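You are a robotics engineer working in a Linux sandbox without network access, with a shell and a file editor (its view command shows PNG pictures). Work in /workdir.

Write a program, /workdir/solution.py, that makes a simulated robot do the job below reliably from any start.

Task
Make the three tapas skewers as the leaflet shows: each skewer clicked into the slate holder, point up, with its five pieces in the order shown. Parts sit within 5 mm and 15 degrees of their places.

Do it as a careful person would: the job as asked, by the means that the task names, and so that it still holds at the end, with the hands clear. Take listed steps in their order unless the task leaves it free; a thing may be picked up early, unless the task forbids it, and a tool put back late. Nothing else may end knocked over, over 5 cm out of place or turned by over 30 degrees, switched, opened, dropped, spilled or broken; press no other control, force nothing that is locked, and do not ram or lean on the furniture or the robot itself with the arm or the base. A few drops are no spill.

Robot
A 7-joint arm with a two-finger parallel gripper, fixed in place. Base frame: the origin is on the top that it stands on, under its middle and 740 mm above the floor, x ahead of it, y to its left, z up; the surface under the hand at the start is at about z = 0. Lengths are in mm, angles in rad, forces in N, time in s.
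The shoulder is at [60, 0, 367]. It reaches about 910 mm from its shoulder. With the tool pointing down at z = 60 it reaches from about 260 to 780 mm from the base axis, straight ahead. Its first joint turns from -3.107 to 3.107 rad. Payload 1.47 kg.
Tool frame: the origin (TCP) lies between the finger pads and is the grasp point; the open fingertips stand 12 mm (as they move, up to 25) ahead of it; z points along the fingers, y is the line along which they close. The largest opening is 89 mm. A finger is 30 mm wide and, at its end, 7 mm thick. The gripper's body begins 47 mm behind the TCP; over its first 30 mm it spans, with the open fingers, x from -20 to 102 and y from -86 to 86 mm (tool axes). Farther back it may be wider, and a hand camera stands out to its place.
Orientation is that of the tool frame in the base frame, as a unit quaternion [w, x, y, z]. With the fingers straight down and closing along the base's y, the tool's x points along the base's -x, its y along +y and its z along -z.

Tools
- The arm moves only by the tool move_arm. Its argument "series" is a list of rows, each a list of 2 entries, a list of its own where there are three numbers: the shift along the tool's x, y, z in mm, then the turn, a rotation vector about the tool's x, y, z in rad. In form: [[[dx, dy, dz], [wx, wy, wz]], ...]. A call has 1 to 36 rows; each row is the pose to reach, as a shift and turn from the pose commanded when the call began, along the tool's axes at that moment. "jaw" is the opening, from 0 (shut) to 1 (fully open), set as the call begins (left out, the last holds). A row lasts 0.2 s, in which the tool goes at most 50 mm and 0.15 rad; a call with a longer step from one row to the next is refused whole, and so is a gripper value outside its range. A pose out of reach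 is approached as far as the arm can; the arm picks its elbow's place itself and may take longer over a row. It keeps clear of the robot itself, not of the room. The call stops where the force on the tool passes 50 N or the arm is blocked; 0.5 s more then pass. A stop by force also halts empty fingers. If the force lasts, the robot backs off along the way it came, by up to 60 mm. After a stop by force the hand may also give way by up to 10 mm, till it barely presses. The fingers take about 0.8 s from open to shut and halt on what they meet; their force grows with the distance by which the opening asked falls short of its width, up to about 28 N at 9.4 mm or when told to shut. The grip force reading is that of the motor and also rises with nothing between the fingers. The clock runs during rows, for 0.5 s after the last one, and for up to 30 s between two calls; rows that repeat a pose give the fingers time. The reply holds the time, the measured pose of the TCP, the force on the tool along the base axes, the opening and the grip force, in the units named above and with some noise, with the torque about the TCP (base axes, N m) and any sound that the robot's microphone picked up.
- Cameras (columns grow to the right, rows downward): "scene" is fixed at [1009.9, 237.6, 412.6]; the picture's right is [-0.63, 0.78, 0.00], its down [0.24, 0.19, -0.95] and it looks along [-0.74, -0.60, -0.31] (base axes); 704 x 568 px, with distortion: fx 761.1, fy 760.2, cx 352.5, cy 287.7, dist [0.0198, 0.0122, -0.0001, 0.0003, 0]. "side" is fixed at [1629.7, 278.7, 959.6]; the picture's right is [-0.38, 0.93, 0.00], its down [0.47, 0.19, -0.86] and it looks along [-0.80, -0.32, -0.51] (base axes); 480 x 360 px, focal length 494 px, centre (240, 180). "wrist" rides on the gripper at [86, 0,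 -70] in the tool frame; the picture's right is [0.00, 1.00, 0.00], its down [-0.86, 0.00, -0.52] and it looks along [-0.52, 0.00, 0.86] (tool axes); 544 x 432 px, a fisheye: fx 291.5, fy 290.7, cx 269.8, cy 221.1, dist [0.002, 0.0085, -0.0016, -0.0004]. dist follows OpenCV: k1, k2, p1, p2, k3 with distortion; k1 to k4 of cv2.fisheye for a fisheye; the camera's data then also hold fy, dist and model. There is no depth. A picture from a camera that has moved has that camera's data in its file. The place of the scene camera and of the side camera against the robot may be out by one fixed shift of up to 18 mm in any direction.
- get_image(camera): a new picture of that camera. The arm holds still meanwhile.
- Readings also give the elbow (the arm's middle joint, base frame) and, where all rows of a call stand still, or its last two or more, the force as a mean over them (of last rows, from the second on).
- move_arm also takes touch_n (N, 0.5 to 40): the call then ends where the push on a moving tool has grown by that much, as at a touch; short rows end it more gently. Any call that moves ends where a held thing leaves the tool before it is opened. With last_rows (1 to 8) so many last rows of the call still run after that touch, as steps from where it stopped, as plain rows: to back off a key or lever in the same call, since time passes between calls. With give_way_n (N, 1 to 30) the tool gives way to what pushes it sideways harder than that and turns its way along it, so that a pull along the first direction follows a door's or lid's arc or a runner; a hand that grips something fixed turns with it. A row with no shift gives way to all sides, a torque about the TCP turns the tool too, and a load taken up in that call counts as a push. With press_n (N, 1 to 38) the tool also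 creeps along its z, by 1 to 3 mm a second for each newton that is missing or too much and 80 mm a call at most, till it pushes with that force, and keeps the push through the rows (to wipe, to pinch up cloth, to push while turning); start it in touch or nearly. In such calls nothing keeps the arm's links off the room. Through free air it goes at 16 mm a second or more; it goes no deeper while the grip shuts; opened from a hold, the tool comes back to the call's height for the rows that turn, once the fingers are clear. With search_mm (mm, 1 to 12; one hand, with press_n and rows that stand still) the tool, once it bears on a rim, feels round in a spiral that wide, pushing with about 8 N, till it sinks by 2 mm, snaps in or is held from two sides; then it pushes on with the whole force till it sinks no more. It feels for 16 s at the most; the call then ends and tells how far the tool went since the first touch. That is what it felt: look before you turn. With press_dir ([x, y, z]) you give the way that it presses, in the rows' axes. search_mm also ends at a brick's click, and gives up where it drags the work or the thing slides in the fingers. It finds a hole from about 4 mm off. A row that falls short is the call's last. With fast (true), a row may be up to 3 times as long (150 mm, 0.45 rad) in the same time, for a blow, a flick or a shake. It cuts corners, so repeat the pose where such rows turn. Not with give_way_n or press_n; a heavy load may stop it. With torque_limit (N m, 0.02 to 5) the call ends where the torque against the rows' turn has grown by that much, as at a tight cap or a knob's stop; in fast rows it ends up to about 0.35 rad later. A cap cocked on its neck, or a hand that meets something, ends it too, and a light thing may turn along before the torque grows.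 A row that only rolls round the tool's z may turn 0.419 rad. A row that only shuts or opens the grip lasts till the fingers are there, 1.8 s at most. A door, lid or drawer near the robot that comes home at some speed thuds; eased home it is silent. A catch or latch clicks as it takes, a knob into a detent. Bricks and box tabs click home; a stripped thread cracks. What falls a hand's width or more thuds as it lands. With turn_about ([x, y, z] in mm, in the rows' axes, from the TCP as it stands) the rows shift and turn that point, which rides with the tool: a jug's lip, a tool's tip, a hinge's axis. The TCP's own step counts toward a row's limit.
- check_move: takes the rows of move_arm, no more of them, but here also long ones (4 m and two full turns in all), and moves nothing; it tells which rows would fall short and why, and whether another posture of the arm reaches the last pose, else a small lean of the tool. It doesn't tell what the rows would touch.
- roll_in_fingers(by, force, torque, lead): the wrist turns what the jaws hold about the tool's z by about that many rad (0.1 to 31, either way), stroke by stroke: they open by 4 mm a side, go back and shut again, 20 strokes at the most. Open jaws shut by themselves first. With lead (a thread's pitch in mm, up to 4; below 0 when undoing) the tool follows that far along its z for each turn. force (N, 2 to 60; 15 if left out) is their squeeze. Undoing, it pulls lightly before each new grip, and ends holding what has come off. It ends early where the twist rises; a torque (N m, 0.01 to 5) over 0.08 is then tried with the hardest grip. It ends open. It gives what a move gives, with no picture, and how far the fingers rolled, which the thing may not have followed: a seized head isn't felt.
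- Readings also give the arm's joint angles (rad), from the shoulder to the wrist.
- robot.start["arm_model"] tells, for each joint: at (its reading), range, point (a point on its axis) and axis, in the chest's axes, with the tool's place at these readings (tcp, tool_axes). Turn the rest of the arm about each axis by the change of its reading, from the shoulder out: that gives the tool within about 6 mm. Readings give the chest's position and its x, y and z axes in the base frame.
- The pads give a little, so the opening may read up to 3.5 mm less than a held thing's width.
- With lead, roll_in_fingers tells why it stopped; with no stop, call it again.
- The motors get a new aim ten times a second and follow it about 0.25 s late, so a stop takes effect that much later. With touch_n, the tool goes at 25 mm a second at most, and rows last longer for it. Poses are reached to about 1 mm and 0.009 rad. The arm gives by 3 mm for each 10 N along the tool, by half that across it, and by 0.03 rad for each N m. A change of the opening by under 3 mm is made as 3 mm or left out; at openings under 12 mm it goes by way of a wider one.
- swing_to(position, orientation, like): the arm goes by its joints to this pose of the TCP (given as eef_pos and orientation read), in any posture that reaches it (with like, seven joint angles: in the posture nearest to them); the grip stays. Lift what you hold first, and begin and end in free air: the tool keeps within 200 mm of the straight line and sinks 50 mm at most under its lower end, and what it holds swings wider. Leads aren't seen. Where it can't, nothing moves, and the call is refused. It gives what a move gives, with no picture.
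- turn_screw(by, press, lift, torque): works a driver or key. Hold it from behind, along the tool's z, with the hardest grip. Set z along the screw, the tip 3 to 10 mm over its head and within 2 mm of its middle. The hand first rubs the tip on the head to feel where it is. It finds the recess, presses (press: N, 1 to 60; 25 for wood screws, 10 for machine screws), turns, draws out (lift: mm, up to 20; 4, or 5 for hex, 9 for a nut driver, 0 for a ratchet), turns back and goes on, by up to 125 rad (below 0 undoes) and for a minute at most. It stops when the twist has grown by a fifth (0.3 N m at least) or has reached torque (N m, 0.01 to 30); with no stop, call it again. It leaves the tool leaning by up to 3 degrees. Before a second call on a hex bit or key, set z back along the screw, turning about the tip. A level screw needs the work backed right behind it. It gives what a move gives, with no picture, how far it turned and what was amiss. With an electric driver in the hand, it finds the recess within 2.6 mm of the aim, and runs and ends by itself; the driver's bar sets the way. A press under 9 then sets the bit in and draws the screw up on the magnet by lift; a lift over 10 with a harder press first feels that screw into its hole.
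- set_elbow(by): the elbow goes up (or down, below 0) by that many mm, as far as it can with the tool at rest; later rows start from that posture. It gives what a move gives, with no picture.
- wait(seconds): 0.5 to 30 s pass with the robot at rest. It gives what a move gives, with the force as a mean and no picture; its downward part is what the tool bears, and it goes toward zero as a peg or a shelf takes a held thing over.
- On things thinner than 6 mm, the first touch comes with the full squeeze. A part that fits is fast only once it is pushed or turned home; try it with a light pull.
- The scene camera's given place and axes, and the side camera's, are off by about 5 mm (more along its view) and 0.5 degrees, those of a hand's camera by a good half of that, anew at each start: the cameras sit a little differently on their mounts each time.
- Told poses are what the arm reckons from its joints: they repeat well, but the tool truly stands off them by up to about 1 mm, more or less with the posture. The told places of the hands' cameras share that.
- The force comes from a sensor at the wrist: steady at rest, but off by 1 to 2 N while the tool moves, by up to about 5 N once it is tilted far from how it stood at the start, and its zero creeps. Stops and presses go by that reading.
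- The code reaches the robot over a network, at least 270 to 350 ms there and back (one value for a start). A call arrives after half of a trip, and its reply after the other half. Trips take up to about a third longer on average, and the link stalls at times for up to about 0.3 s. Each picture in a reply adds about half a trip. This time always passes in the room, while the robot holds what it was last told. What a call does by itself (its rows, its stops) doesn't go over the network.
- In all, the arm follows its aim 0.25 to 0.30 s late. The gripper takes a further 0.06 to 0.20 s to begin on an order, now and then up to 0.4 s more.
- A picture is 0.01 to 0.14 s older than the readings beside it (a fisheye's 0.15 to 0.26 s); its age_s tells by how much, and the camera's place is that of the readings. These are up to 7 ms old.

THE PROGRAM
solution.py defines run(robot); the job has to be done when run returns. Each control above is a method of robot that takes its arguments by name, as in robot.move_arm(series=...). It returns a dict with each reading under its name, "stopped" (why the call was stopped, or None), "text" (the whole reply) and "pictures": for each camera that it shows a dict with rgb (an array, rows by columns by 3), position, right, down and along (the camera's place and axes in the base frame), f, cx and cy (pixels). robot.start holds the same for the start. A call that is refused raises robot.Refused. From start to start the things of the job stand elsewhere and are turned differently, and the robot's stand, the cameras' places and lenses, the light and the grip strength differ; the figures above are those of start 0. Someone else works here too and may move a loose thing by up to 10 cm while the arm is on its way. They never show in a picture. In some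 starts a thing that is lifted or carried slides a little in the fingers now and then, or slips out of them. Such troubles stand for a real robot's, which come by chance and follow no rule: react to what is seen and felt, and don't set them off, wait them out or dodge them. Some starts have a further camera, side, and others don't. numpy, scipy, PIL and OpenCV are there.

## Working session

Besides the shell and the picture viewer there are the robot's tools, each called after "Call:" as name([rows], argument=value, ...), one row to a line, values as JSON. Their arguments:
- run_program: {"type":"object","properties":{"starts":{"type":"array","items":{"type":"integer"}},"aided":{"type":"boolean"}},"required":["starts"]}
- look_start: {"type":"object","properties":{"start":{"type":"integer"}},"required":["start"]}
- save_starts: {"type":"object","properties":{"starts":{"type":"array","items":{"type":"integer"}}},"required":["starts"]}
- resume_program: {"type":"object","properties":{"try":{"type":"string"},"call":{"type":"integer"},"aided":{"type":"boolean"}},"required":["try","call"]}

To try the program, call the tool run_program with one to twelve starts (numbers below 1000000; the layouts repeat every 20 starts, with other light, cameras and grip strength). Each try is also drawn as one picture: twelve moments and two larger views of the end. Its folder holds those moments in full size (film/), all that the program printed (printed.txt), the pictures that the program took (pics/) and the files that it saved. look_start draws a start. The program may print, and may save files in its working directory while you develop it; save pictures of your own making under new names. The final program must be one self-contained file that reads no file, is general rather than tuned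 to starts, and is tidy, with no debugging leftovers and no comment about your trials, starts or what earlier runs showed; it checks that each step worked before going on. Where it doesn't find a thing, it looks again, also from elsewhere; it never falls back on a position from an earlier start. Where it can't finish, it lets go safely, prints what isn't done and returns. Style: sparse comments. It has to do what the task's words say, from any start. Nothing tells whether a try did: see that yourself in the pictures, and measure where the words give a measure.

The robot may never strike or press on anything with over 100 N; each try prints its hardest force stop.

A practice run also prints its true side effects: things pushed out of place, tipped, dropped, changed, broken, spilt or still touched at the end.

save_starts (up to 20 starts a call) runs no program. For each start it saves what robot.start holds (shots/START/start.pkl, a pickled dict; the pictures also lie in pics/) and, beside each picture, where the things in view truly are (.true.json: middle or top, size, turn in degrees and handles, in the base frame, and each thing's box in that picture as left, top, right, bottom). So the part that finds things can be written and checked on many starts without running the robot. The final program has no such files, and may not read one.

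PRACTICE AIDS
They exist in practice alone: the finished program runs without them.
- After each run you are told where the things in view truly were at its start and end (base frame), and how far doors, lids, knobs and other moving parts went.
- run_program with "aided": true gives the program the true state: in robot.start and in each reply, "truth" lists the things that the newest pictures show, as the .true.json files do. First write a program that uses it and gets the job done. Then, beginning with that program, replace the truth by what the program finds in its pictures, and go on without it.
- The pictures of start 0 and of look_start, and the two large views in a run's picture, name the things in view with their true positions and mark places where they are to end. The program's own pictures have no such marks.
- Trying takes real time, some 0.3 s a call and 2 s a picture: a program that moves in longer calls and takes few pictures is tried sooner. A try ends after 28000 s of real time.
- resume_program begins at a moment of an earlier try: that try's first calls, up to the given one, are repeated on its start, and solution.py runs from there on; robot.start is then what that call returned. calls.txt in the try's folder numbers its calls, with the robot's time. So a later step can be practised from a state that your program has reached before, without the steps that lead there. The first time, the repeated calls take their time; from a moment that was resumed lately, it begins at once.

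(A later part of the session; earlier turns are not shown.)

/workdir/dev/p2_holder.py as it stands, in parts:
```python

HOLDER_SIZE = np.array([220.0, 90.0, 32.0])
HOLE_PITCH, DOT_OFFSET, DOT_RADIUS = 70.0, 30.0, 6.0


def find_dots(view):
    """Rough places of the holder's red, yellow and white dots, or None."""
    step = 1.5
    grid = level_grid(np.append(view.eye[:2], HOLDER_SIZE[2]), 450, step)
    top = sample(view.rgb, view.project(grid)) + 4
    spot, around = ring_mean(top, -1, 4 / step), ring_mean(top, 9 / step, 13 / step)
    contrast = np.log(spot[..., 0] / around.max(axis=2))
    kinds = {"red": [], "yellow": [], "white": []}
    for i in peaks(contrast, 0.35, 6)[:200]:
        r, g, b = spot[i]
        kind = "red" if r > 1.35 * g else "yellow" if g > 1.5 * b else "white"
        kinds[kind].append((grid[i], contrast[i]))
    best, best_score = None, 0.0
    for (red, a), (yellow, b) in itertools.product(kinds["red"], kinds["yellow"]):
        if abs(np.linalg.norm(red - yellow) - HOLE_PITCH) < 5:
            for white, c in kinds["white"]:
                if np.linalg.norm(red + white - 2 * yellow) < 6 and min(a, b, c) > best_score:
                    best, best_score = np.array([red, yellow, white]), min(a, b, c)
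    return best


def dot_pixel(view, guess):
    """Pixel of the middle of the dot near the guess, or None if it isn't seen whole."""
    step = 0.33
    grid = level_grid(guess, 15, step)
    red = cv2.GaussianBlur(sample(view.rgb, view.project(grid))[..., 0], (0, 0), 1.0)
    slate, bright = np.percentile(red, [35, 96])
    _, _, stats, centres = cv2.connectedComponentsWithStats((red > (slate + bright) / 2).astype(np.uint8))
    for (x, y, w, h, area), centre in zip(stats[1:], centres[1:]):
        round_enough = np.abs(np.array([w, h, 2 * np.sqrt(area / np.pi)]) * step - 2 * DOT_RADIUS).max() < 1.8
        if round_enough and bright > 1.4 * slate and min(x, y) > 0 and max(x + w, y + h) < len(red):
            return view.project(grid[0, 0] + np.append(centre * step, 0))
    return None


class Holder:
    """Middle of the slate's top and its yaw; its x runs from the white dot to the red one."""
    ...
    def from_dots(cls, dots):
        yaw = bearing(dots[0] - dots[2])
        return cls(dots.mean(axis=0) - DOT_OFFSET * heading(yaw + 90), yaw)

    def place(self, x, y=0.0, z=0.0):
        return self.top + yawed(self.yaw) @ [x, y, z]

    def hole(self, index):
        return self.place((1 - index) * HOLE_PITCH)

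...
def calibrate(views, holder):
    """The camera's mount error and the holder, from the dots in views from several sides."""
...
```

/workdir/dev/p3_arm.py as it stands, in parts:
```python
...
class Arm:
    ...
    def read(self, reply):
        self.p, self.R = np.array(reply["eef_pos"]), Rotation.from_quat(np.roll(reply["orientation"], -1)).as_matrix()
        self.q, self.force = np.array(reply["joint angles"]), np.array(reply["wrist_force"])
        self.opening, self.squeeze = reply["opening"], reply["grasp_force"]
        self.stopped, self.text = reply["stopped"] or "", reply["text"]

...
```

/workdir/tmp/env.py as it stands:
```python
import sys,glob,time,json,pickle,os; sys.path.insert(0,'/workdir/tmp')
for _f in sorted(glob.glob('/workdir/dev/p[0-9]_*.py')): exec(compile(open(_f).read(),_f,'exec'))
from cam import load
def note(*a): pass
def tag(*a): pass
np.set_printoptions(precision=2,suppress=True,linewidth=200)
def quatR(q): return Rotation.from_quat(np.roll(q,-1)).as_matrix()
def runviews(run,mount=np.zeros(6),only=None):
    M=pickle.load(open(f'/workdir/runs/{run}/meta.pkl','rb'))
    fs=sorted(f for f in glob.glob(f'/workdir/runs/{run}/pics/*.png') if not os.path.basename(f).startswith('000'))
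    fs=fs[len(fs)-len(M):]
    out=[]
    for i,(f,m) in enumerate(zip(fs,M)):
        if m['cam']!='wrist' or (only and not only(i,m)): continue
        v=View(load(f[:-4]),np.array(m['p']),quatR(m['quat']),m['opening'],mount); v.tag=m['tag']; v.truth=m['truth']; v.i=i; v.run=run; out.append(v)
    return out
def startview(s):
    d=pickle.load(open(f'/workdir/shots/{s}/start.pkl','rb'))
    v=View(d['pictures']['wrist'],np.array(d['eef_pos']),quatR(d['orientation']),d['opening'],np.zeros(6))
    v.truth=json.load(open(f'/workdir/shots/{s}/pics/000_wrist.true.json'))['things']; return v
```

```bash
cd /workdir && cat > dev/p1_base.py <<'E'
"""Three tapas skewers: click the skewers into the slate holder, then thread them layer by layer.

The hand leans, camera on top, so that the camera looks down the bore of the held piece
and the skewer passes between the hand's body and the camera.
"""
import itertools
from collections import namedtuple
from functools import cached_property

import cv2
import numpy as np
from scipy.optimize import least_squares
from scipy.spatial.transform import Rotation

RECIPES = {
    "red": ["gherkin", "onion", "tomato", "black olive", "green olive"],
    "yellow": ["chorizo", "cheese", "green olive", "cheese", "tomato"],
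    "white": ["chorizo", "onion", "gherkin", "green olive", "black olive"],
}

# Colours are tints, see View.tint; "end" is the radius of the flat end.
Shape = namedtuple("Shape", "radius height end bore colours")
SHAPES = {
    "green olive": Shape(11.0, 26.0, 5.5, 3.8, [(-0.09, -0.70, -0.42)]),
    "black olive": Shape(10.0, 22.0, 5.0, 3.8, [(-0.03, 0.12, -1.35)]),
    "onion": Shape(11.8, 20.0, 6.3, 3.8, [(0.0, 0.04, 0.1)]),
    "tomato": Shape(13.1, 24.0, 5.5, 4.0, [(1.1, -0.7, -0.55)]),
    "chorizo": Shape(15.0, 12.0, 14.8, 3.4, [(0.72, -0.45, -0.75)]),
    "gherkin": Shape(12.0, 16.0, 11.8, 3.4, [(-0.04, -0.43, 0.0), (-0.4, -0.3, -1.2)]),
    "cheese": Shape(10.0, 16.0, 9.9, 2.8, [(0.07, -0.28, 0.05)]),
    "handle": Shape(6.0, 36.0, 5.9, 1.6, [(0.27, -0.45, -0.3)]),
}
TRAY_TINT = (-0.27, 0.44, -0.35)
HOLDER_SIZE = np.array([220.0, 90.0, 32.0])
HOLE_PITCH, DOT_OFFSET, DOT_RADIUS = 70.0, 30.0, 6.0
HANDLE_LENGTH, SHAFT_LENGTH, SEAT_DEPTH = 36.0, 125.0, 15.0
TRAY_FLOOR, TRAY_RIM, SOCKET_TOP = 4.0, 10.0, 18.0

UP = np.array([0.0, 0.0, 1.0])
FULL_OPENING, FINGERTIP, LEAN = 89.0, 25.0, 38.0


class Trouble(Exception):
    pass


def unit(v):
    return v / np.linalg.norm(v, axis=-1, keepdims=True)


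def turn(vector):
    return Rotation.from_rotvec(vector).as_matrix()


def angle_between(a, b):
    return Rotation.from_matrix(a.T @ b).magnitude()


def heading(degrees):
    angle = np.radians(degrees)
    return np.stack([np.cos(angle), np.sin(angle), 0 * angle], axis=-1)


def bearing(v):
    return np.degrees(np.arctan2(v[1], v[0]))


def wrap(degrees, period=360.0):
    return (degrees + period / 2) % period - period / 2


def yawed(degrees):
    return turn(np.multiply.outer(np.radians(degrees), UP))


def apart(a, b):
    return np.linalg.norm((a - b)[..., :2], axis=-1)


def attitude(azimuth, lean):
    """Tool axes with the camera toward the azimuth and the body leaning away from it."""
    h, s, c = heading(azimuth), np.sin(np.radians(lean)), np.cos(np.radians(lean))
    x, z = c * h + s * UP, s * h - c * UP
    return np.column_stack([x, np.cross(z, x), z])


def lattice(low, high, step):
    ticks = [np.linspace(a, b, int(np.ceil((b - a) / step)) + 1) for a, b in zip(low, high)]
    return np.stack(np.meshgrid(*ticks), axis=-1).reshape(-1, len(ticks))


def climb(score, start, spread, count=60, rounds=6):
    """Cross-entropy search for the parameters with the highest score."""
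    random = np.random.default_rng(0)
    best, spread = np.array(start, float), np.array(spread, float)
    for _ in range(rounds):
        tries = best + spread * random.standard_normal((count, len(best)))
        tries[0] = best
        values = score(tries)
        best = tries[values.argmax()]
        elite = tries[np.argsort(-values)[:max(count // 8, 5)]]
        spread = 0.25 * spread + 0.6 * np.sqrt(((elite - best) ** 2).mean(axis=0))
    return best, values.max()


def hand_boxes(opening):
    """Corners (low, high) of the hand's parts in the tool frame, for y >= 0; fingers first."""
    w, tip = opening / 2, FINGERTIP - 13 * (opening / FULL_OPENING) ** 3
    return np.array([
        [(-15, w, tip - 42), (15, w + 7, tip)],
        [(-12, w, tip - 60), (12, w + 13, tip - 14)],
        [(-15, w, -50), (15, w + 30, tip - 42)],
        [(-15, w, -90), (15, 53 + 0.74 * w, -32)],
        [(-24, 0, -90), (28, 52, -47)],
        [(-38, 0, -160), (38, 52, -85)],
        [(-56, 0, -140), (-24, 20, -83)],
        [(-50, 0, -330), (50, 50, -160)],
        [(38, 0, -140), (90, 10, -108)],
        [(74, 0, -108), (113, 16, -66)],
    ], float)


class View:
    """One picture of the hand's fisheye, with the error of its mount taken out."""

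    def __init__(self, picture, p, R, opening, mount, white=None):
        self.rgb = picture["rgb"].astype(np.float32)
        self.focal = np.array([picture["f"], picture["fy"]])
        self.centre = np.array([picture["cx"], picture["cy"]])
        self.dist = picture["dist"]
        self.told = (np.array(picture["position"]),
                     np.column_stack([picture["right"], picture["down"], picture["along"]]))
        self.p, self.R, self.opening, self.white = p, R, opening, white
        self.remount(mount)

    def remount(self, mount):
        position, axes = self.told
        self.eye = position + axes @ mount[3:]
        self.axes = axes @ turn(mount[:3])

    def stretch(self, angle):
        a2, k = angle * angle, self.dist
        return 1 + a2 * (k[0] + a2 * (k[1] + a2 * (k[2] + a2 * k[3])))

    def project(self, points):
        q = (points - self.eye) @ self.axes
        r = np.hypot(q[..., 0], q[..., 1]) + 1e-9
        angle = np.minimum(np.arctan2(r, q[..., 2]), 1.6)
        return q[..., :2] * (angle * self.stretch(angle) / r)[..., None] * self.focal + self.centre

    def on_level(self, point, z):
        """Where the line of sight through the point meets the level z."""
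        return self.eye + (point - self.eye) * (z - self.eye[2]) / (point[2] - self.eye[2])

    @cached_property
    def tint(self):
        """Red against green, blue against yellow and brightness: logarithms, nought for the table."""
        r, g, b = cv2.split(np.log(cv2.GaussianBlur(self.rgb, (0, 0), 0.7) / self.white + 0.04))
        return np.dstack([r - g, b - (r + g) / 2, (r + g) / 2]).astype(np.float32)

    @cached_property
    def slopes(self):
        weighted = np.dstack([self.tint[..., :2], np.exp(self.tint[..., 2] / 2) * 1.6])
        return [cv2.Sobel(weighted, -1, *order, scale=1 / 8) for order in ((1, 0), (0, 1))]

    @cached_property
    def free(self):
        """1 where the picture shows the room, 0 on the hand and outside the image circle."""
        mask = np.zeros(self.rgb.shape[:2], np.float32)
        cv2.circle(mask, self.centre.astype(int), int(1.08 * self.focal[0]), 1, -1)
        for side, (low, high) in itertools.product((1, -1), hand_boxes(self.opening)[:5]):
            self.cover(mask, self.p + (lattice(low, high, 20) * [1, side, 1]) @ self.R.T)
        return mask

    def cover(self, mask, points):
        cv2.fillConvexPoly(mask, cv2.convexHull(self.project(points).round().astype(np.int32)), 0)

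    def at(self, image, points):
        return sample(image, self.project(points))


def sample(image, pixels):
    grid = pixels.reshape(-1, pixels.shape[-2] if pixels.ndim > 1 else 1, 2).astype(np.float32)
    values = cv2.remap(image, grid[..., 0], grid[..., 1], cv2.INTER_LINEAR)
    return values.reshape(pixels.shape[:-1] + image.shape[2:])


def level_grid(centre, reach, step):
    """Points of a level square round the centre; rows run along y, columns along x."""
    t = np.arange(-reach, reach + step / 2, step)
    x, y = np.meshgrid(t, t)
    return centre + np.dstack([x, y, np.zeros_like(x)])


def ring_mean(image, inner, outer):
    n = int(outer + 1)
    r = np.hypot(*np.mgrid[-n:n + 1, -n:n + 1])
    kernel = np.clip(outer + 0.5 - r, 0, 1) * np.clip(r - inner + 0.5, 0, 1)
    return cv2.filter2D(image, -1, kernel / kernel.sum())


def peaks(score, least, spacing):
    top = cv2.dilate(score, np.ones((2 * spacing + 1,) * 2, np.uint8))
    found = np.argwhere((score >= top) & (score > least))
    return [tuple(i) for i in found[np.argsort(-score[tuple(found.T)])]]


def unlike(tints, colour):
    """Distance from a colour in units of its usual scatter."""
    spread = np.array([0.06 + 0.16 * abs(colour[0]), 0.08 + 0.18 * abs(colour[1]), 0.35], np.float32)
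    return np.linalg.norm((tints - np.float32(colour)) / spread, axis=-1)


class Kinematics:
    def __init__(self, start):
        model, chest = start["arm_model"], np.array(start["chest position"])
        self.at = np.array(model["at"])
        self.low, self.high = np.array(model["range"]).T
        self.points = np.array(model["point"]) + chest
        self.axes = unit(np.array(model["axis"]))
        self.tcp = np.array(model["tcp"]) + chest
        self.tool = Rotation.from_matrix(np.array(model["tool_axes"]).T).as_matrix()
        self.foot = self.points[0] * [1, 1, 0]

    def forward(self, q):
        R, t, points, axes = np.eye(3), np.zeros(3), [], []
        for point, axis, step in zip(self.points, self.axes, turn(self.axes * (q - self.at)[:, None])):
            points.append(R @ point + t)
            axes.append(R @ axis)
            t = t + R @ (point - step @ point)
            R = R @ step
        return R @ self.tcp + t, R @ self.tool, np.array(points), np.array(axes)

    def margin(self, q):
        """Distance in rad from the joint limits, the stretched elbow and the flat wrist."""
        return min((q - self.low).min(), (self.high - q).min(), q[3] - 0.45, q[5] - 0.1)

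    def posture(self, p, R):
        """An elbow-up posture for the pose, swivelled off the joint limits, and its margin."""
        facing = bearing(p - 200 * R[:, 2] - self.foot)
        roll = wrap(facing - bearing(np.cross(UP, R[:, 1])) + 40) - 40
        q = np.array([np.radians(facing), 0.3, 0.0, 2.0, 0.0, 1.0, np.clip(np.radians(roll), -2.7, 2.7)])
        for i in range(30):
            at, tool, points, axes = self.forward(q)
            error = np.append((p - at) / 300, Rotation.from_matrix(R @ tool.T).as_rotvec())
            J = np.vstack([np.cross(axes, at - points).T / 300, axes.T])
            inverse = J.T @ np.linalg.inv(J @ J.T + 1e-3 * np.eye(6))
            relief = (np.maximum(self.low + 0.4 - q, 0) - np.maximum(q - self.high + 0.4, 0)) * (i < 22)
            step = inverse @ error + 2 * (relief - inverse @ J @ relief)
            q = q + step * min(1.0, 0.4 / (np.abs(step).max() + 1e-9))
        return q, self.margin(q) if np.linalg.norm(error) < 3e-3 else -1.0
E
python - <<'E'
s=open('/workdir/dev/p2_holder.py').read()
s=s.replace('''HOLDER_SIZE = np.array([220.0, 90.0, 32.0])
HOLE_PITCH, DOT_OFFSET, DOT_RADIUS = 70.0, 30.0, 6.0


''','')
s=s.replace("top = sample(view.rgb, view.project(grid)) + 4","top = view.at(view.rgb, grid) + 4")
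s=s.replace("sample(view.rgb, view.project(grid))[..., 0]","view.at(view.rgb, grid)[..., 0]")
open('/workdir/dev/p2_holder.py','w').write(s)
E
cat > dev/p4_pieces.py <<'E'


CIRCLE = heading(np.arange(5, 366, 20.0))


def silhouettes(kind, centres, frames, eye):
    """Closed outlines of a shape as seen from the eye, for many places at once."""
    shape, sight = SHAPES[kind], centres - eye
    along = unit(sight)
    across = unit(np.cross(along, [0.6, 0.8, 0.0]))
    normals = CIRCLE @ np.stack([across, np.cross(along, across), along], axis=1)
    normals = (normals - (along * shape.radius / np.linalg.norm(sight, axis=1)[:, None])[:, None]) @ frames
    half = shape.height / 2
    if kind == "cheese":
        points = np.sign(normals) * [shape.radius, shape.radius, half]
    else:
        c2, flat = half ** 2 / (1 - (shape.end / shape.radius) ** 2), np.hypot(normals[..., :1], normals[..., 1:2])
        z = np.clip(c2 * normals[..., 2:] / np.sqrt(c2 * normals[..., 2:] ** 2 + (shape.radius * flat) ** 2), -half, half)
        points = np.dstack([normals[..., :2] / flat * shape.radius * np.sqrt(1 - z * z / c2), z])
    return centres[:, None] + points @ frames.transpose(0, 2, 1)


def edge_strength(view, curves, steps):
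    """Mean strength, 0 to 1, of the picture's edges along each of the curves."""
    pixels = view.project(curves)
    runs = np.diff(pixels, axis=1)[:, :, None]
    length = np.linalg.norm(runs, axis=-1) + 1e-6
    pixels = (pixels[:, :-1, None] + runs * (np.arange(steps)[:, None] + 0.5) / steps).reshape(len(curves), -1, 2)
    dx, dy = (sample(image, pixels).reshape(runs.shape[:2] + (steps, 3)) for image in view.slopes)
    across = np.linalg.norm(dx * runs[..., 1:] - dy * runs[..., :1], axis=-1) / length
    along = np.linalg.norm(dx * runs[..., :1] + dy * runs[..., 1:], axis=-1) / length
    strength = np.maximum(across - 0.7 * along, 0)
    return ((strength / (strength + 0.12)).mean(axis=2) * length[..., 0]).sum(axis=1) / length.sum(axis=(1, 2))


def evidence(view, kind, centres, frames):
    """How well the outline and the mouth of the bore show, for many places at once."""
    shape = SHAPES[kind]
    facing = (unit(view.eye - centres) * frames[:, :, 2]).sum(axis=1)
    ends = centres + np.sign(facing)[:, None] * frames[:, :, 2] * shape.height / 2

    def on_end(curve):
        return ends[:, None] + curve @ frames.transpose(0, 2, 1)

    outline = edge_strength(view, silhouettes(kind, centres, frames, view.eye), 5 if kind == "cheese" else 2)
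    if shape.end > 0.9 * shape.radius:
        rim = heading(np.arange(45, 406, 90.0)) * np.sqrt(2) if kind == "cheese" else CIRCLE
        outline = 0.6 * outline + 0.4 * edge_strength(view, on_end(rim * shape.end), 36 // (len(rim) - 1))
    mouth = edge_strength(view, on_end(CIRCLE[::2] * shape.bore), 2)
    return outline, mouth * np.clip(3 * np.abs(facing) - 0.5, 0, 1)


class Piece:
    """A piece by its middle and its axes; the third axis runs along the bore."""

    def __init__(self, kind, centre, frame=np.eye(3)):
        self.kind, self.shape, self.centre, self.frame = kind, SHAPES[kind], np.array(centre, float), frame

    @property
    def upright(self):
        return abs(self.frame[2, 2]) > 0.97

    def fitted(self, views, pose, spread, count=60, rounds=6):
        """The best fitting piece among pose(parameters), which gives centres and frames."""
        def score(tries):
            seen = [evidence(view, self.kind, *pose(tries)) for view in views]
            return np.mean([outline + 0.35 * mouth for outline, mouth in seen], axis=0)

        best, value = climb(score, np.zeros(len(spread)), spread, count, rounds)
        centres, frames = pose(best[None])
        piece = Piece(self.kind, centres[0], frames[0])
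        piece.outline, piece.mouth = np.mean([evidence(view, self.kind, centres, frames) for view in views], axis=0)[:, 0]
        piece.off_colour = np.mean([piece.colour_misfit(view) for view in views])
        piece.merit = value - 0.12 * piece.off_colour
        return piece

    def standing(self, views, spread=2.5):
        """Fits the place on its level, and for cheese the turn."""
        def pose(tries):
            return self.centre + tries * [1, 1, 0], yawed(tries[:, 2]) @ self.frame

        if self.kind == "cheese":
            return self.fitted(views, pose, [spread, spread, 25.0], 160, 7)
        return self.fitted(views, pose, [spread, spread, 0.0])

    def tints(self, view):
        outline = silhouettes(self.kind, self.centre[None], self.frame[None], view.eye)[0]
        return view.at(view.tint, self.centre + (outline - self.centre) * np.array([0.5, 0.7])[:, None, None]).reshape(-1, 3)

    def colour_misfit(self, view):
        tints = self.tints(view)
        return np.percentile(np.min([unlike(tints, colour) for colour in self.shape.colours], axis=0), 40)


def blobs(view, centre, reach):
    """Places and tints of whatever is about as large as a piece and unlike its surroundings."""
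    step = 2.0
    grid = level_grid(np.append(centre[:2], 14.0), reach, step)
    top = view.at(view.tint, grid)
    inside, smooth = ring_mean(top, 2 / step, 8 / step), cv2.GaussianBlur(top, (0, 0), 1.0)
    shifts = (heading(np.arange(0, 360, 30.0))[:, :2] * 21 / step).round().astype(int)
    contrast = np.sort([np.linalg.norm((inside - np.roll(smooth, shift, (0, 1))) * [1.5, 1.5, 1], axis=2)
                        for shift in shifts], axis=0)[1:5].mean(axis=0)
    return [(grid[i], inside[i]) for i in peaks(contrast.astype(np.float32), 0.15, 7)
            if min(*i, len(grid) - max(i)) > 21 / step]
E
cat > tmp/t3.py <<'E'
exec(open('tmp/env.py').read())
KN={'gherkin chunk':'gherkin','pearl onion':'onion','cherry tomato':'tomato','black olive':'black olive','green olive':'green olive','chorizo slice':'chorizo','cheese cube':'cheese'}
def prep(run):
    V=runviews(run)
    for v in V:
        d=find_dots(v)
        if d is not None: break
    m,h=calibrate(V[:12],Holder.from_dots(d))
    g=np.array([h.place(x,y,-32) for x in range(-90,91,10) for y in (70,80,90,100)])
    c=np.concatenate([v.at(v.rgb,g)[v.at(v.free,g)>0.99] for v in V[:12]]); w=np.median(c,0)
    for v in V: v.remount(m); v.white=w
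    return V,h
def draw(im,v,p,col=(0,255,255),S=1):
    o=v.project(silhouettes(p.kind,p.centre[None],p.frame[None],v.eye)[0])
    cv2.polylines(im,[((o+0.5)*S*16-8).astype(np.int32)],False,col,1,cv2.LINE_AA,4)
if __name__=='__main__':
    for run in sys.argv[1:]:
        V,h=prep(run); R={}
        t0=time.time(); n=0
        for v in V:
            for t in v.truth:
                if t['name'] not in KN: continue
                P=np.array(t['centre'])
                if v.at(v.free,P+CIRCLE*18).min()<1 or (v.eye[2]-P[2])<0.75*np.linalg.norm(v.eye-P): continue
                p=Piece(KN[t['name']],P+[1.5,-1.5,h.top[2]-32]).standing([v]); n+=1
                R.setdefault(p.kind,[]).append([*(p.centre-P)[:2],p.outline,p.mouth,p.off_colour,*np.median(p.tints(v),0),wrap(bearing(p.frame[:,0])-t['yaw'],90)*(p.kind=='cheese')])
        print(run,h.top,(time.time()-t0)/n)
        for k,r in R.items(): r=np.array(r); print(f'{k:12}',len(r),r.mean(0),r.std(0))
        v=V[-5]; im=v.rgb[:,:,::-1]*(0.5+0.5*v.free[...,None]); cv2.imwrite('tmp/a.png',im)
E
python tmp/t3.py 007_start9 007_start3
```

```text
007_start9 [ 175.18 -330.51   32.92] 0.008389930833469738
onion        17 [ 0.28 -0.34  0.55  0.59  0.58 -0.02  0.03  0.09  0.  ] [0.34 0.24 0.05 0.05 0.11 0.01 0.01 0.1  0.  ]
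tomato       10 [ 0.45 -0.48  0.76  0.69  0.71  1.18 -0.73 -0.66  0.  ] [0.53 0.26 0.02 0.05 0.15 0.05 0.04 0.1  0.  ]
black olive  16 [ 0.11 -0.56  0.57  0.51  2.34 -0.11  0.28 -1.47  0.  ] [0.48 0.24 0.03 0.12 0.77 0.05 0.05 0.15 0.  ]
green olive  18 [ 0.21 -0.39  0.63  0.65  1.25 -0.12 -0.52 -0.53  0.  ] [0.4  0.19 0.02 0.04 0.55 0.02 0.1  0.13 0.  ]
cheese       8 [ 0.78 -0.5   0.62  0.55  0.66  0.06 -0.24  0.06  0.29] [0.29 0.16 0.02 0.05 0.1  0.01 0.01 0.23 0.62]
gherkin      9 [ 0.17 -0.55  0.66  0.57  0.35 -0.04 -0.41 -0.13  0.  ] [0.41 0.19 0.02 0.04 0.16 0.01 0.02 0.2  0.  ]
chorizo      10 [ 0.78 -0.55  0.7   0.63  0.48  0.72 -0.45 -0.69  0.  ] [0.25 0.17 0.02 0.02 0.14 0.04 0.04 0.05 0.  ]
007_start3 [ 325.25 -329.34   32.9 ] 0.008050807534831844
gherkin      9 [ 0.37  0.84  0.63  0.54  0.42 -0.05 -0.4  -0.17  0.  ] [0.27 0.1  0.02 0.03 0.25 0.01 0.02 0.21 0.  ]
onion        13 [ 0.49  1.14  0.55  0.54  0.49 -0.02  0.03  0.08  0.  ] [0.13 0.31 0.03 0.06 0.07 0.01 0.01 0.08 0.  ]
black olive  13 [ 0.32  0.71  0.52  0.46  2.29 -0.12  0.28 -1.43  0.  ] [0.31 0.18 0.03 0.11 0.62 0.03 0.04 0.23 0.  ]
green olive  16 [ 0.36  1.    0.61  0.61  0.86 -0.11 -0.63 -0.52  0.  ] [0.35 0.27 0.03 0.06 0.4  0.03 0.13 0.11 0.  ]
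cheese       8 [ 0.65  0.7   0.61  0.48  0.57  0.06 -0.24  0.05  0.62] [0.38 0.22 0.01 0.03 0.1  0.01 0.   0.14 0.45]
tomato       6 [ 0.68  0.86  0.77  0.66  0.7   1.19 -0.68 -0.64  0.  ] [0.42 0.39 0.   0.06 0.14 0.02 0.03 0.09 0.  ]
chorizo      8 [ 0.96  0.65  0.69  0.59  0.45  0.73 -0.47 -0.72  0.  ] [0.32 0.22 0.02 0.03 0.1  0.04 0.03 0.05 0.  ][ WARN:0@1.514] global loadsave.cpp:1063 imwrite_ Unsupported depth image for selected encoder is fallbacked to CV_8U.
```

```bash
cd /workdir && python - <<'E'
s=open('dev/p1_base.py').read()
s=s.replace("[(-0.03, 0.12, -1.35)]","[(-0.07, 0.18, -1.45)]").replace("[(-0.09, -0.70, -0.42)]","[(-0.11, -0.66, -0.52)]").replace("[(0.0, 0.04, 0.1)]","[(-0.01, 0.03, 0.05)]").replace("[(1.1, -0.7, -0.55)]","[(1.2, -0.72, -0.65)]").replace("(-0.04, -0.43, 0.0)","(-0.04, -0.41, -0.1)").replace("(0.07, -0.28, 0.05)","(0.06, -0.25, 0.05)")
s=s.replace('''    spread = np.array([0.06 + 0.16 * abs(colour[0]), 0.08 + 0.18 * abs(colour[1]), 0.35], np.float32)
''','''    noise = 0.04 + 0.03 * colour[2] ** 2
    spread = np.float32([noise + 0.14 * abs(colour[0]), noise + 0.02 + 0.18 * abs(colour[1]), 0.35])
''')
open('dev/p1_base.py','w').write(s)
E
cat > dev/p5_world.py <<'E'


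LEAFLET = (-212.0, 0.0), (212.0, 306.0)
LEAFLET_LEAN = 30.0
DARK_PRINT = [((73, 26), (195, 75)), ((-46, 21), (45, 43)), ((-195, 208), (-78, 238))]
PEDESTAL = (-230.0, -135.0, 105.0), (160.0, 135.0, 105.0)


def on_leaflet(places, spots):
    """Points of the leaning board, for its places (x, y, yaw) and spots (across, up) on it."""
    lean = np.radians(LEAFLET_LEAN)
    points = np.column_stack([-spots[:, 0], -np.sin(lean) * spots[:, 1], np.cos(lean) * spots[:, 1]])
    return points @ np.swapaxes(yawed(places[..., 2]), -1, -2) + (places * [1, 1, 0])[..., None, :]


def border(low, high, step):
    points = lattice(low, high, step)
    return points[(np.isclose(points, low) | np.isclose(points, high))[:, :2].any(axis=1)]


def find_leaflet(views, holder):
    def match(gap):
        dark = np.vstack([border(np.add(low, 3), np.add(high, -3), 9) for low, high in DARK_PRINT])
        light = np.vstack([border(np.add(low, -gap), np.add(high, gap), 9) for low, high in DARK_PRINT])

        def score(places):
            total = 0.0
            for view, (spots, sign) in itertools.product(views, ((dark, -1), (light, 1))):
                pixels = view.project(on_leaflet(places, spots))
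                shade = np.clip(sample(view.tint, pixels)[..., 2] + 0.5, -0.3, 0.3)
                total = total + sign * (shade * sample(view.free, pixels)).mean(axis=1)
            return total / len(views)
        return score

    behind = np.append(holder.place(0, -170)[:2], holder.yaw)
    place, _ = climb(match(7), behind, [50, 30, 8], 500, 5)
    place, quality = climb(match(3), place, [4, 4, 1], 100, 6)
    note("leaflet", place, quality)  #D
    if quality < 0.1:
        raise Trouble("the leaflet is not found")
    return place


def find_trays(views, holder):
    """Middle, half size and yaw of each tray."""
    step = 2.0
    grid = level_grid(holder.top * [1, 1, 0] + 8 * UP, 600, step)
    seen = [view.at(view.free, grid) * unit(view.eye - grid)[..., 2] ** 4 for view in views]
    blue = sum(w * (view.at(view.tint, grid)[..., 1] > TRAY_TINT[1] / 2) for view, w in zip(views, seen))
    mask = cv2.morphologyEx((blue > 0.5 * sum(seen) + 0.01).astype(np.uint8), cv2.MORPH_OPEN, np.ones((7, 7)))
    trays = []
    for contour in cv2.findContours(mask, cv2.RETR_EXTERNAL, cv2.CHAIN_APPROX_NONE)[0]:
        middle, size, yaw = cv2.minAreaRect(contour)
        if min(size) * step > 150:
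            trays.append(((grid[0, 0] + np.append(middle, 0) * step) * [1, 1, 0], np.array(size) * step / 2, yaw))
    return trays


def woodiness(views, feet, heights):
    """For upright skewers on the feet: how far the shafts stand out from what is beside them."""
    total, weight = 0.0, 1e-6
    for view in views:
        shafts = feet[..., None, :] * [1, 1, 0] + np.outer(heights, UP)
        side = 4.5 * unit(np.cross(shafts - view.eye, UP))
        wood = view.tint @ np.float32([1.0, -1.0, 0.0])
        left, middle, right = (view.at(wood, shafts + k * side) for k in (-1, 0, 1))
        seen = view.at(view.free, shafts)
        total = total + (seen * np.clip(middle - (left + right) / 2 - np.abs(left - right) / 2, 0, 0.5)).sum(axis=-1)
        weight = weight + seen.sum(axis=-1)
    return total / (weight + len(heights) / 2)


def find_skewers(views, trays):
    """Feet of the skewers that stand on the trays."""
    heights, found = TRAY_FLOOR + HANDLE_LENGTH + np.linspace(8, 0.8 * SHAFT_LENGTH, 8), []
    for middle, half, _ in trays:
        grid = level_grid(middle + TRAY_FLOOR * UP, half.max(), 2.0)
        score = woodiness(views, grid, heights).astype(np.float32)
        for i in peaks(score, 0.06, 12)[:5]:
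            near = level_grid(grid[i], 2.5, 0.25).reshape(-1, 3)
            fine = woodiness(views, near, heights)
            note("skewer?", near[fine.argmax()], round(fine.max(), 2))  #D
            if fine.max() > 0.13:
                found.append(near[fine.argmax()])
    return found


class World:
    """What stands where: the holder, the leaflet, the trays, the skewers and the pieces."""

    def __init__(self, views, holder):
        self.holder, self.table = holder, holder.top[2] - HOLDER_SIZE[2]
        self.leaflet, self.trays = find_leaflet(views, holder), find_trays(views, holder)
        self.skewers = find_skewers(views, self.trays)
        self.sockets, self.stacks, self.pieces = list(self.skewers), {}, []
        for view in views:
            self.observe(view)

    def surface(self, point):
        if (np.abs((point - self.holder.top) @ yawed(self.holder.yaw))[:2] < HOLDER_SIZE[:2] / 2).all():
            return self.holder.top[2]
        inside = any((np.abs((point - middle) @ yawed(yaw))[:2] < half).all() for middle, half, yaw in self.trays)
        return self.table + TRAY_FLOOR * inside

    def stack_top(self, index):
        filled = sum(SHAPES[kind].height for kind in self.stacks[index])
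        return self.holder.hole(index) + UP * (HANDLE_LENGTH - SEAT_DEPTH + filled)

    def point_of(self, index):
        return self.holder.hole(index) + UP * (HANDLE_LENGTH - SEAT_DEPTH + SHAFT_LENGTH)

    def posts(self):
        """Upright round things as (foot, top, radius)."""
        posts = [(foot, foot[2] + SOCKET_TOP - TRAY_FLOOR, 11.0) for foot in self.sockets]
        for foot in self.skewers:
            posts += [(foot, foot[2] + HANDLE_LENGTH, 6.0), (foot, foot[2] + HANDLE_LENGTH + SHAFT_LENGTH, 2.0)]
        for index, stack in self.stacks.items():
            foot = self.holder.hole(index)
            posts += [(foot, self.stack_top(index)[2], 15.0 if stack else 6.0), (foot, self.point_of(index)[2], 2.0)]
        return posts

    def obstacles(self, but=None):
        """Balls (x, y, z, radius) on everything that the hand must keep off, but one thing."""
        size = HOLDER_SIZE / 2 * [1, 1, 0]
        parts = [(self.holder.top + lattice(-size, size, 7) @ yawed(self.holder.yaw).T, 0.0),
                 (on_leaflet(self.leaflet, lattice(*LEAFLET, 11)), 4.0), (lattice(*PEDESTAL, 14), 2.0)]
        for middle, half, yaw in self.trays:
            rim = border([*(2.5 - half), 0], [*(half - 2.5), 0], 3) @ yawed(yaw).T
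            parts.append((middle + rim + UP * (self.table + TRAY_RIM - 3), 3.0))
        for foot, top, radius in self.posts():
            if but is None or apart(foot, but) > 5:
                parts.append((lattice(foot, [*foot[:2], max(top - 0.6 * radius, foot[2])], 5), radius))
        for piece in self.pieces:
            if but is None or apart(piece.centre, but) > 5:
                parts.append((piece.centre[None], 1.15 * max(piece.shape.radius, piece.shape.height / 2) + 1))
        return np.vstack([np.column_stack([points, np.full(len(points), radius)]) for points, radius in parts])

    def open_to_view(self, view):
        """1 where a loose piece would show in the picture."""
        mask = view.free.copy()
        for low in lattice(LEAFLET[0], np.array(LEAFLET[1]) - [106, 102], 106):
            view.cover(mask, on_leaflet(self.leaflet, lattice(low + [0, 6], low + [106, 108], 55)))
        view.cover(mask, lattice(*PEDESTAL, 60))
        for foot, top, radius in self.posts():
            if radius > 3:
                view.cover(mask, np.vstack([foot + CIRCLE * radius, [*foot[:2], top] + CIRCLE * radius]))
        return mask

    def identify(self, view, spot, tint):
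        """The standing piece that explains a blob best."""
        fits = []
        for kind in sorted(set(sum(RECIPES.values(), []))):
            if min(unlike(tint, colour) for colour in SHAPES[kind].colours) < 5:
                level = self.surface(view.on_level(spot, self.holder.top[2] + 10))
                level = level if level > SOCKET_TOP else self.surface(spot)
                fits.append(Piece(kind, view.on_level(spot, level + SHAPES[kind].height / 2)).standing([view]))
        return max(fits, key=lambda piece: piece.merit, default=None)

    def observe(self, view):
        """Brings the pieces up to date where the picture shows them well."""
        mask = self.open_to_view(view)

        def shown(point):
            steep = view.eye[2] - point[2] > 0.75 * np.linalg.norm(view.eye - point)
            return steep and view.at(mask, point + CIRCLE * 11).min() > 0.99

        found = []
        for spot, tint in blobs(view, view.eye, 0.9 * view.eye[2] + 20):
            if shown(spot) and apart(spot, self.holder.top) < 480:
                piece = self.identify(view, spot, tint)
                if piece and piece.merit > 0.2: note("   blob", piece.kind, piece.centre, np.round([piece.merit, piece.outline, piece.mouth, piece.off_colour], 2).tolist())  #D
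                if piece and piece.merit > 0.42 and piece.outline > 0.33:
                    found.append(piece)
        kept = [piece for piece in self.pieces if not shown(piece.centre) or piece.colour_misfit(view) < 2.5]
        self.pieces = []
        for piece in sorted(found, key=lambda piece: -piece.merit) + kept:
            if all(apart(piece.centre, other.centre) > 16 for other in self.pieces):
                self.pieces.append(piece)
E
cat > tmp/t4.py <<'E'
__name__='x'; exec(open('tmp/t3.py').read())
L=[]
def note(*a): L.append(' '.join(str(x) for x in a))
for run in sys.argv[1:]:
    V,h=prep(run); t0=time.time(); L.clear()
    W=World(V,h); print(run,round(time.time()-t0,1),'s',[(m,hf,round(y,1)) for m,hf,y in W.trays])
    T={tuple(t['centre']):t for v in V for t in v.truth if t['name'] in KN}
    for l in L:
        if 'blob' not in l: print(l)
        else:
            c=np.array(l[l.index('[')+1:l.index(']')].split(),float); t=min(T.values(),key=lambda t:apart(np.array(t['centre']),c)); m=float(l.split('[')[2].split(',')[0])
            good=apart(np.array(t['centre']),c)<3 and KN[t['name']] in l
            if good!=(m>0.42) or (good and m<0.52) or (not good and m>0.32): print(l,good)
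    print(len(W.pieces),len(T))
    cloud=W.obstacles(); ims=[]
    for v in (V[-7],V[-3],V[-2],V[-1]):
        im=(v.rgb[:,:,::-1]*(0.6+0.6*W.open_to_view(v)[...,None])).clip(0,255).astype(np.uint8).copy()
        for p in W.pieces: draw(im,v,p)
        for lo,hi in DARK_PRINT+[LEAFLET]:
            for q in v.project(on_leaflet(W.leaflet,border(lo,hi,6))): cv2.circle(im,q.round().astype(int),0,(0,0,255))
        for q in v.project(cloud[(cloud[:,3]==3)|((cloud[:,3]==2)&(cloud[:,2]!=105))][::2,:3]): cv2.circle(im,q.round().astype(int),0,(255,0,255))
        ims.append(cv2.resize(im,None,fx=1.4,fy=1.4))
    cv2.imwrite('tmp/a.png',np.vstack([np.hstack(ims[:2]),np.hstack(ims[2:])]))
E
python tmp/t4.py 007_start3 007_start9
```

```text
007_start3 10.9 s [(array([ 600.25, -330.34,    0.  ]), array([161., 135.]), 90.0), (array([  50.25, -330.34,    0.  ]), array([135., 161.]), -0.0)]
leaflet [ 324.46 -495.92   -0.15] 0.12758863
skewer? [ 520.25 -434.09    4.  ] 0.38
skewer? [ 599.5  -433.59    4.  ] 0.33
skewer? [ 679.75 -433.84    4.  ] 0.25
skewer? [ 127.75 -418.59    4.  ] 0.08
skewer? [  61.   -297.84    4.  ] 0.08
skewer? [ 134.25 -298.84    4.  ] 0.07
   blob black olive [ 597.28 -284.33   15.9 ] [0.35, 0.46, 0.43, 2.18] True
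   blob black olive [ 523.31 -284.11   15.9 ] [0.45, 0.48, 0.45, 1.57] True
   blob black olive [ 597.38 -284.29   15.9 ] [0.49, 0.54, 0.49, 1.9] True
   blob black olive [ 523.89 -284.33   15.9 ] [0.41, 0.49, 0.58, 2.33] True
   blob black olive [ 596.91 -284.5    15.9 ] [0.45, 0.48, 0.63, 2.13] True
   blob black olive [ 523.61 -284.41   15.9 ] [0.4, 0.47, 0.58, 2.31] True
   blob black olive [ 523.54 -283.9    15.9 ] [0.51, 0.54, 0.39, 1.38] True
15 15
007_start9 14.3 s [(array([ 450.18, -331.51,    0.  ]), array([135., 161.]), -0.0), (array([-101.82, -331.51,    0.  ]), array([137., 161.]), -0.0)]
leaflet [ 174.26 -496.45   -0.2 ] 0.14465138
skewer? [ 370.18 -435.26    4.  ] 0.38
skewer? [ 449.93 -435.26    4.  ] 0.33
skewer? [ 529.68 -435.01    4.  ] 0.26
skewer? [ 445.43 -350.51    4.  ] 0.07
skewer? [ 503.93 -348.76    4.  ] 0.06
skewer? [ -88.82 -299.01    4.  ] 0.07
skewer? [ -13.07 -301.51    4.  ] 0.07
skewer? [ -59.82 -407.76    4.  ] 0.07
   blob black olive [ 372.96 -285.34   15.92] [0.38, 0.5, 0.55, 2.58] True
   blob black olive [ 372.97 -285.77   15.92] [0.45, 0.52, 0.67, 2.59] True
   blob black olive [ 446.6  -285.82   15.92] [0.48, 0.54, 0.71, 2.52] True
15 15
```

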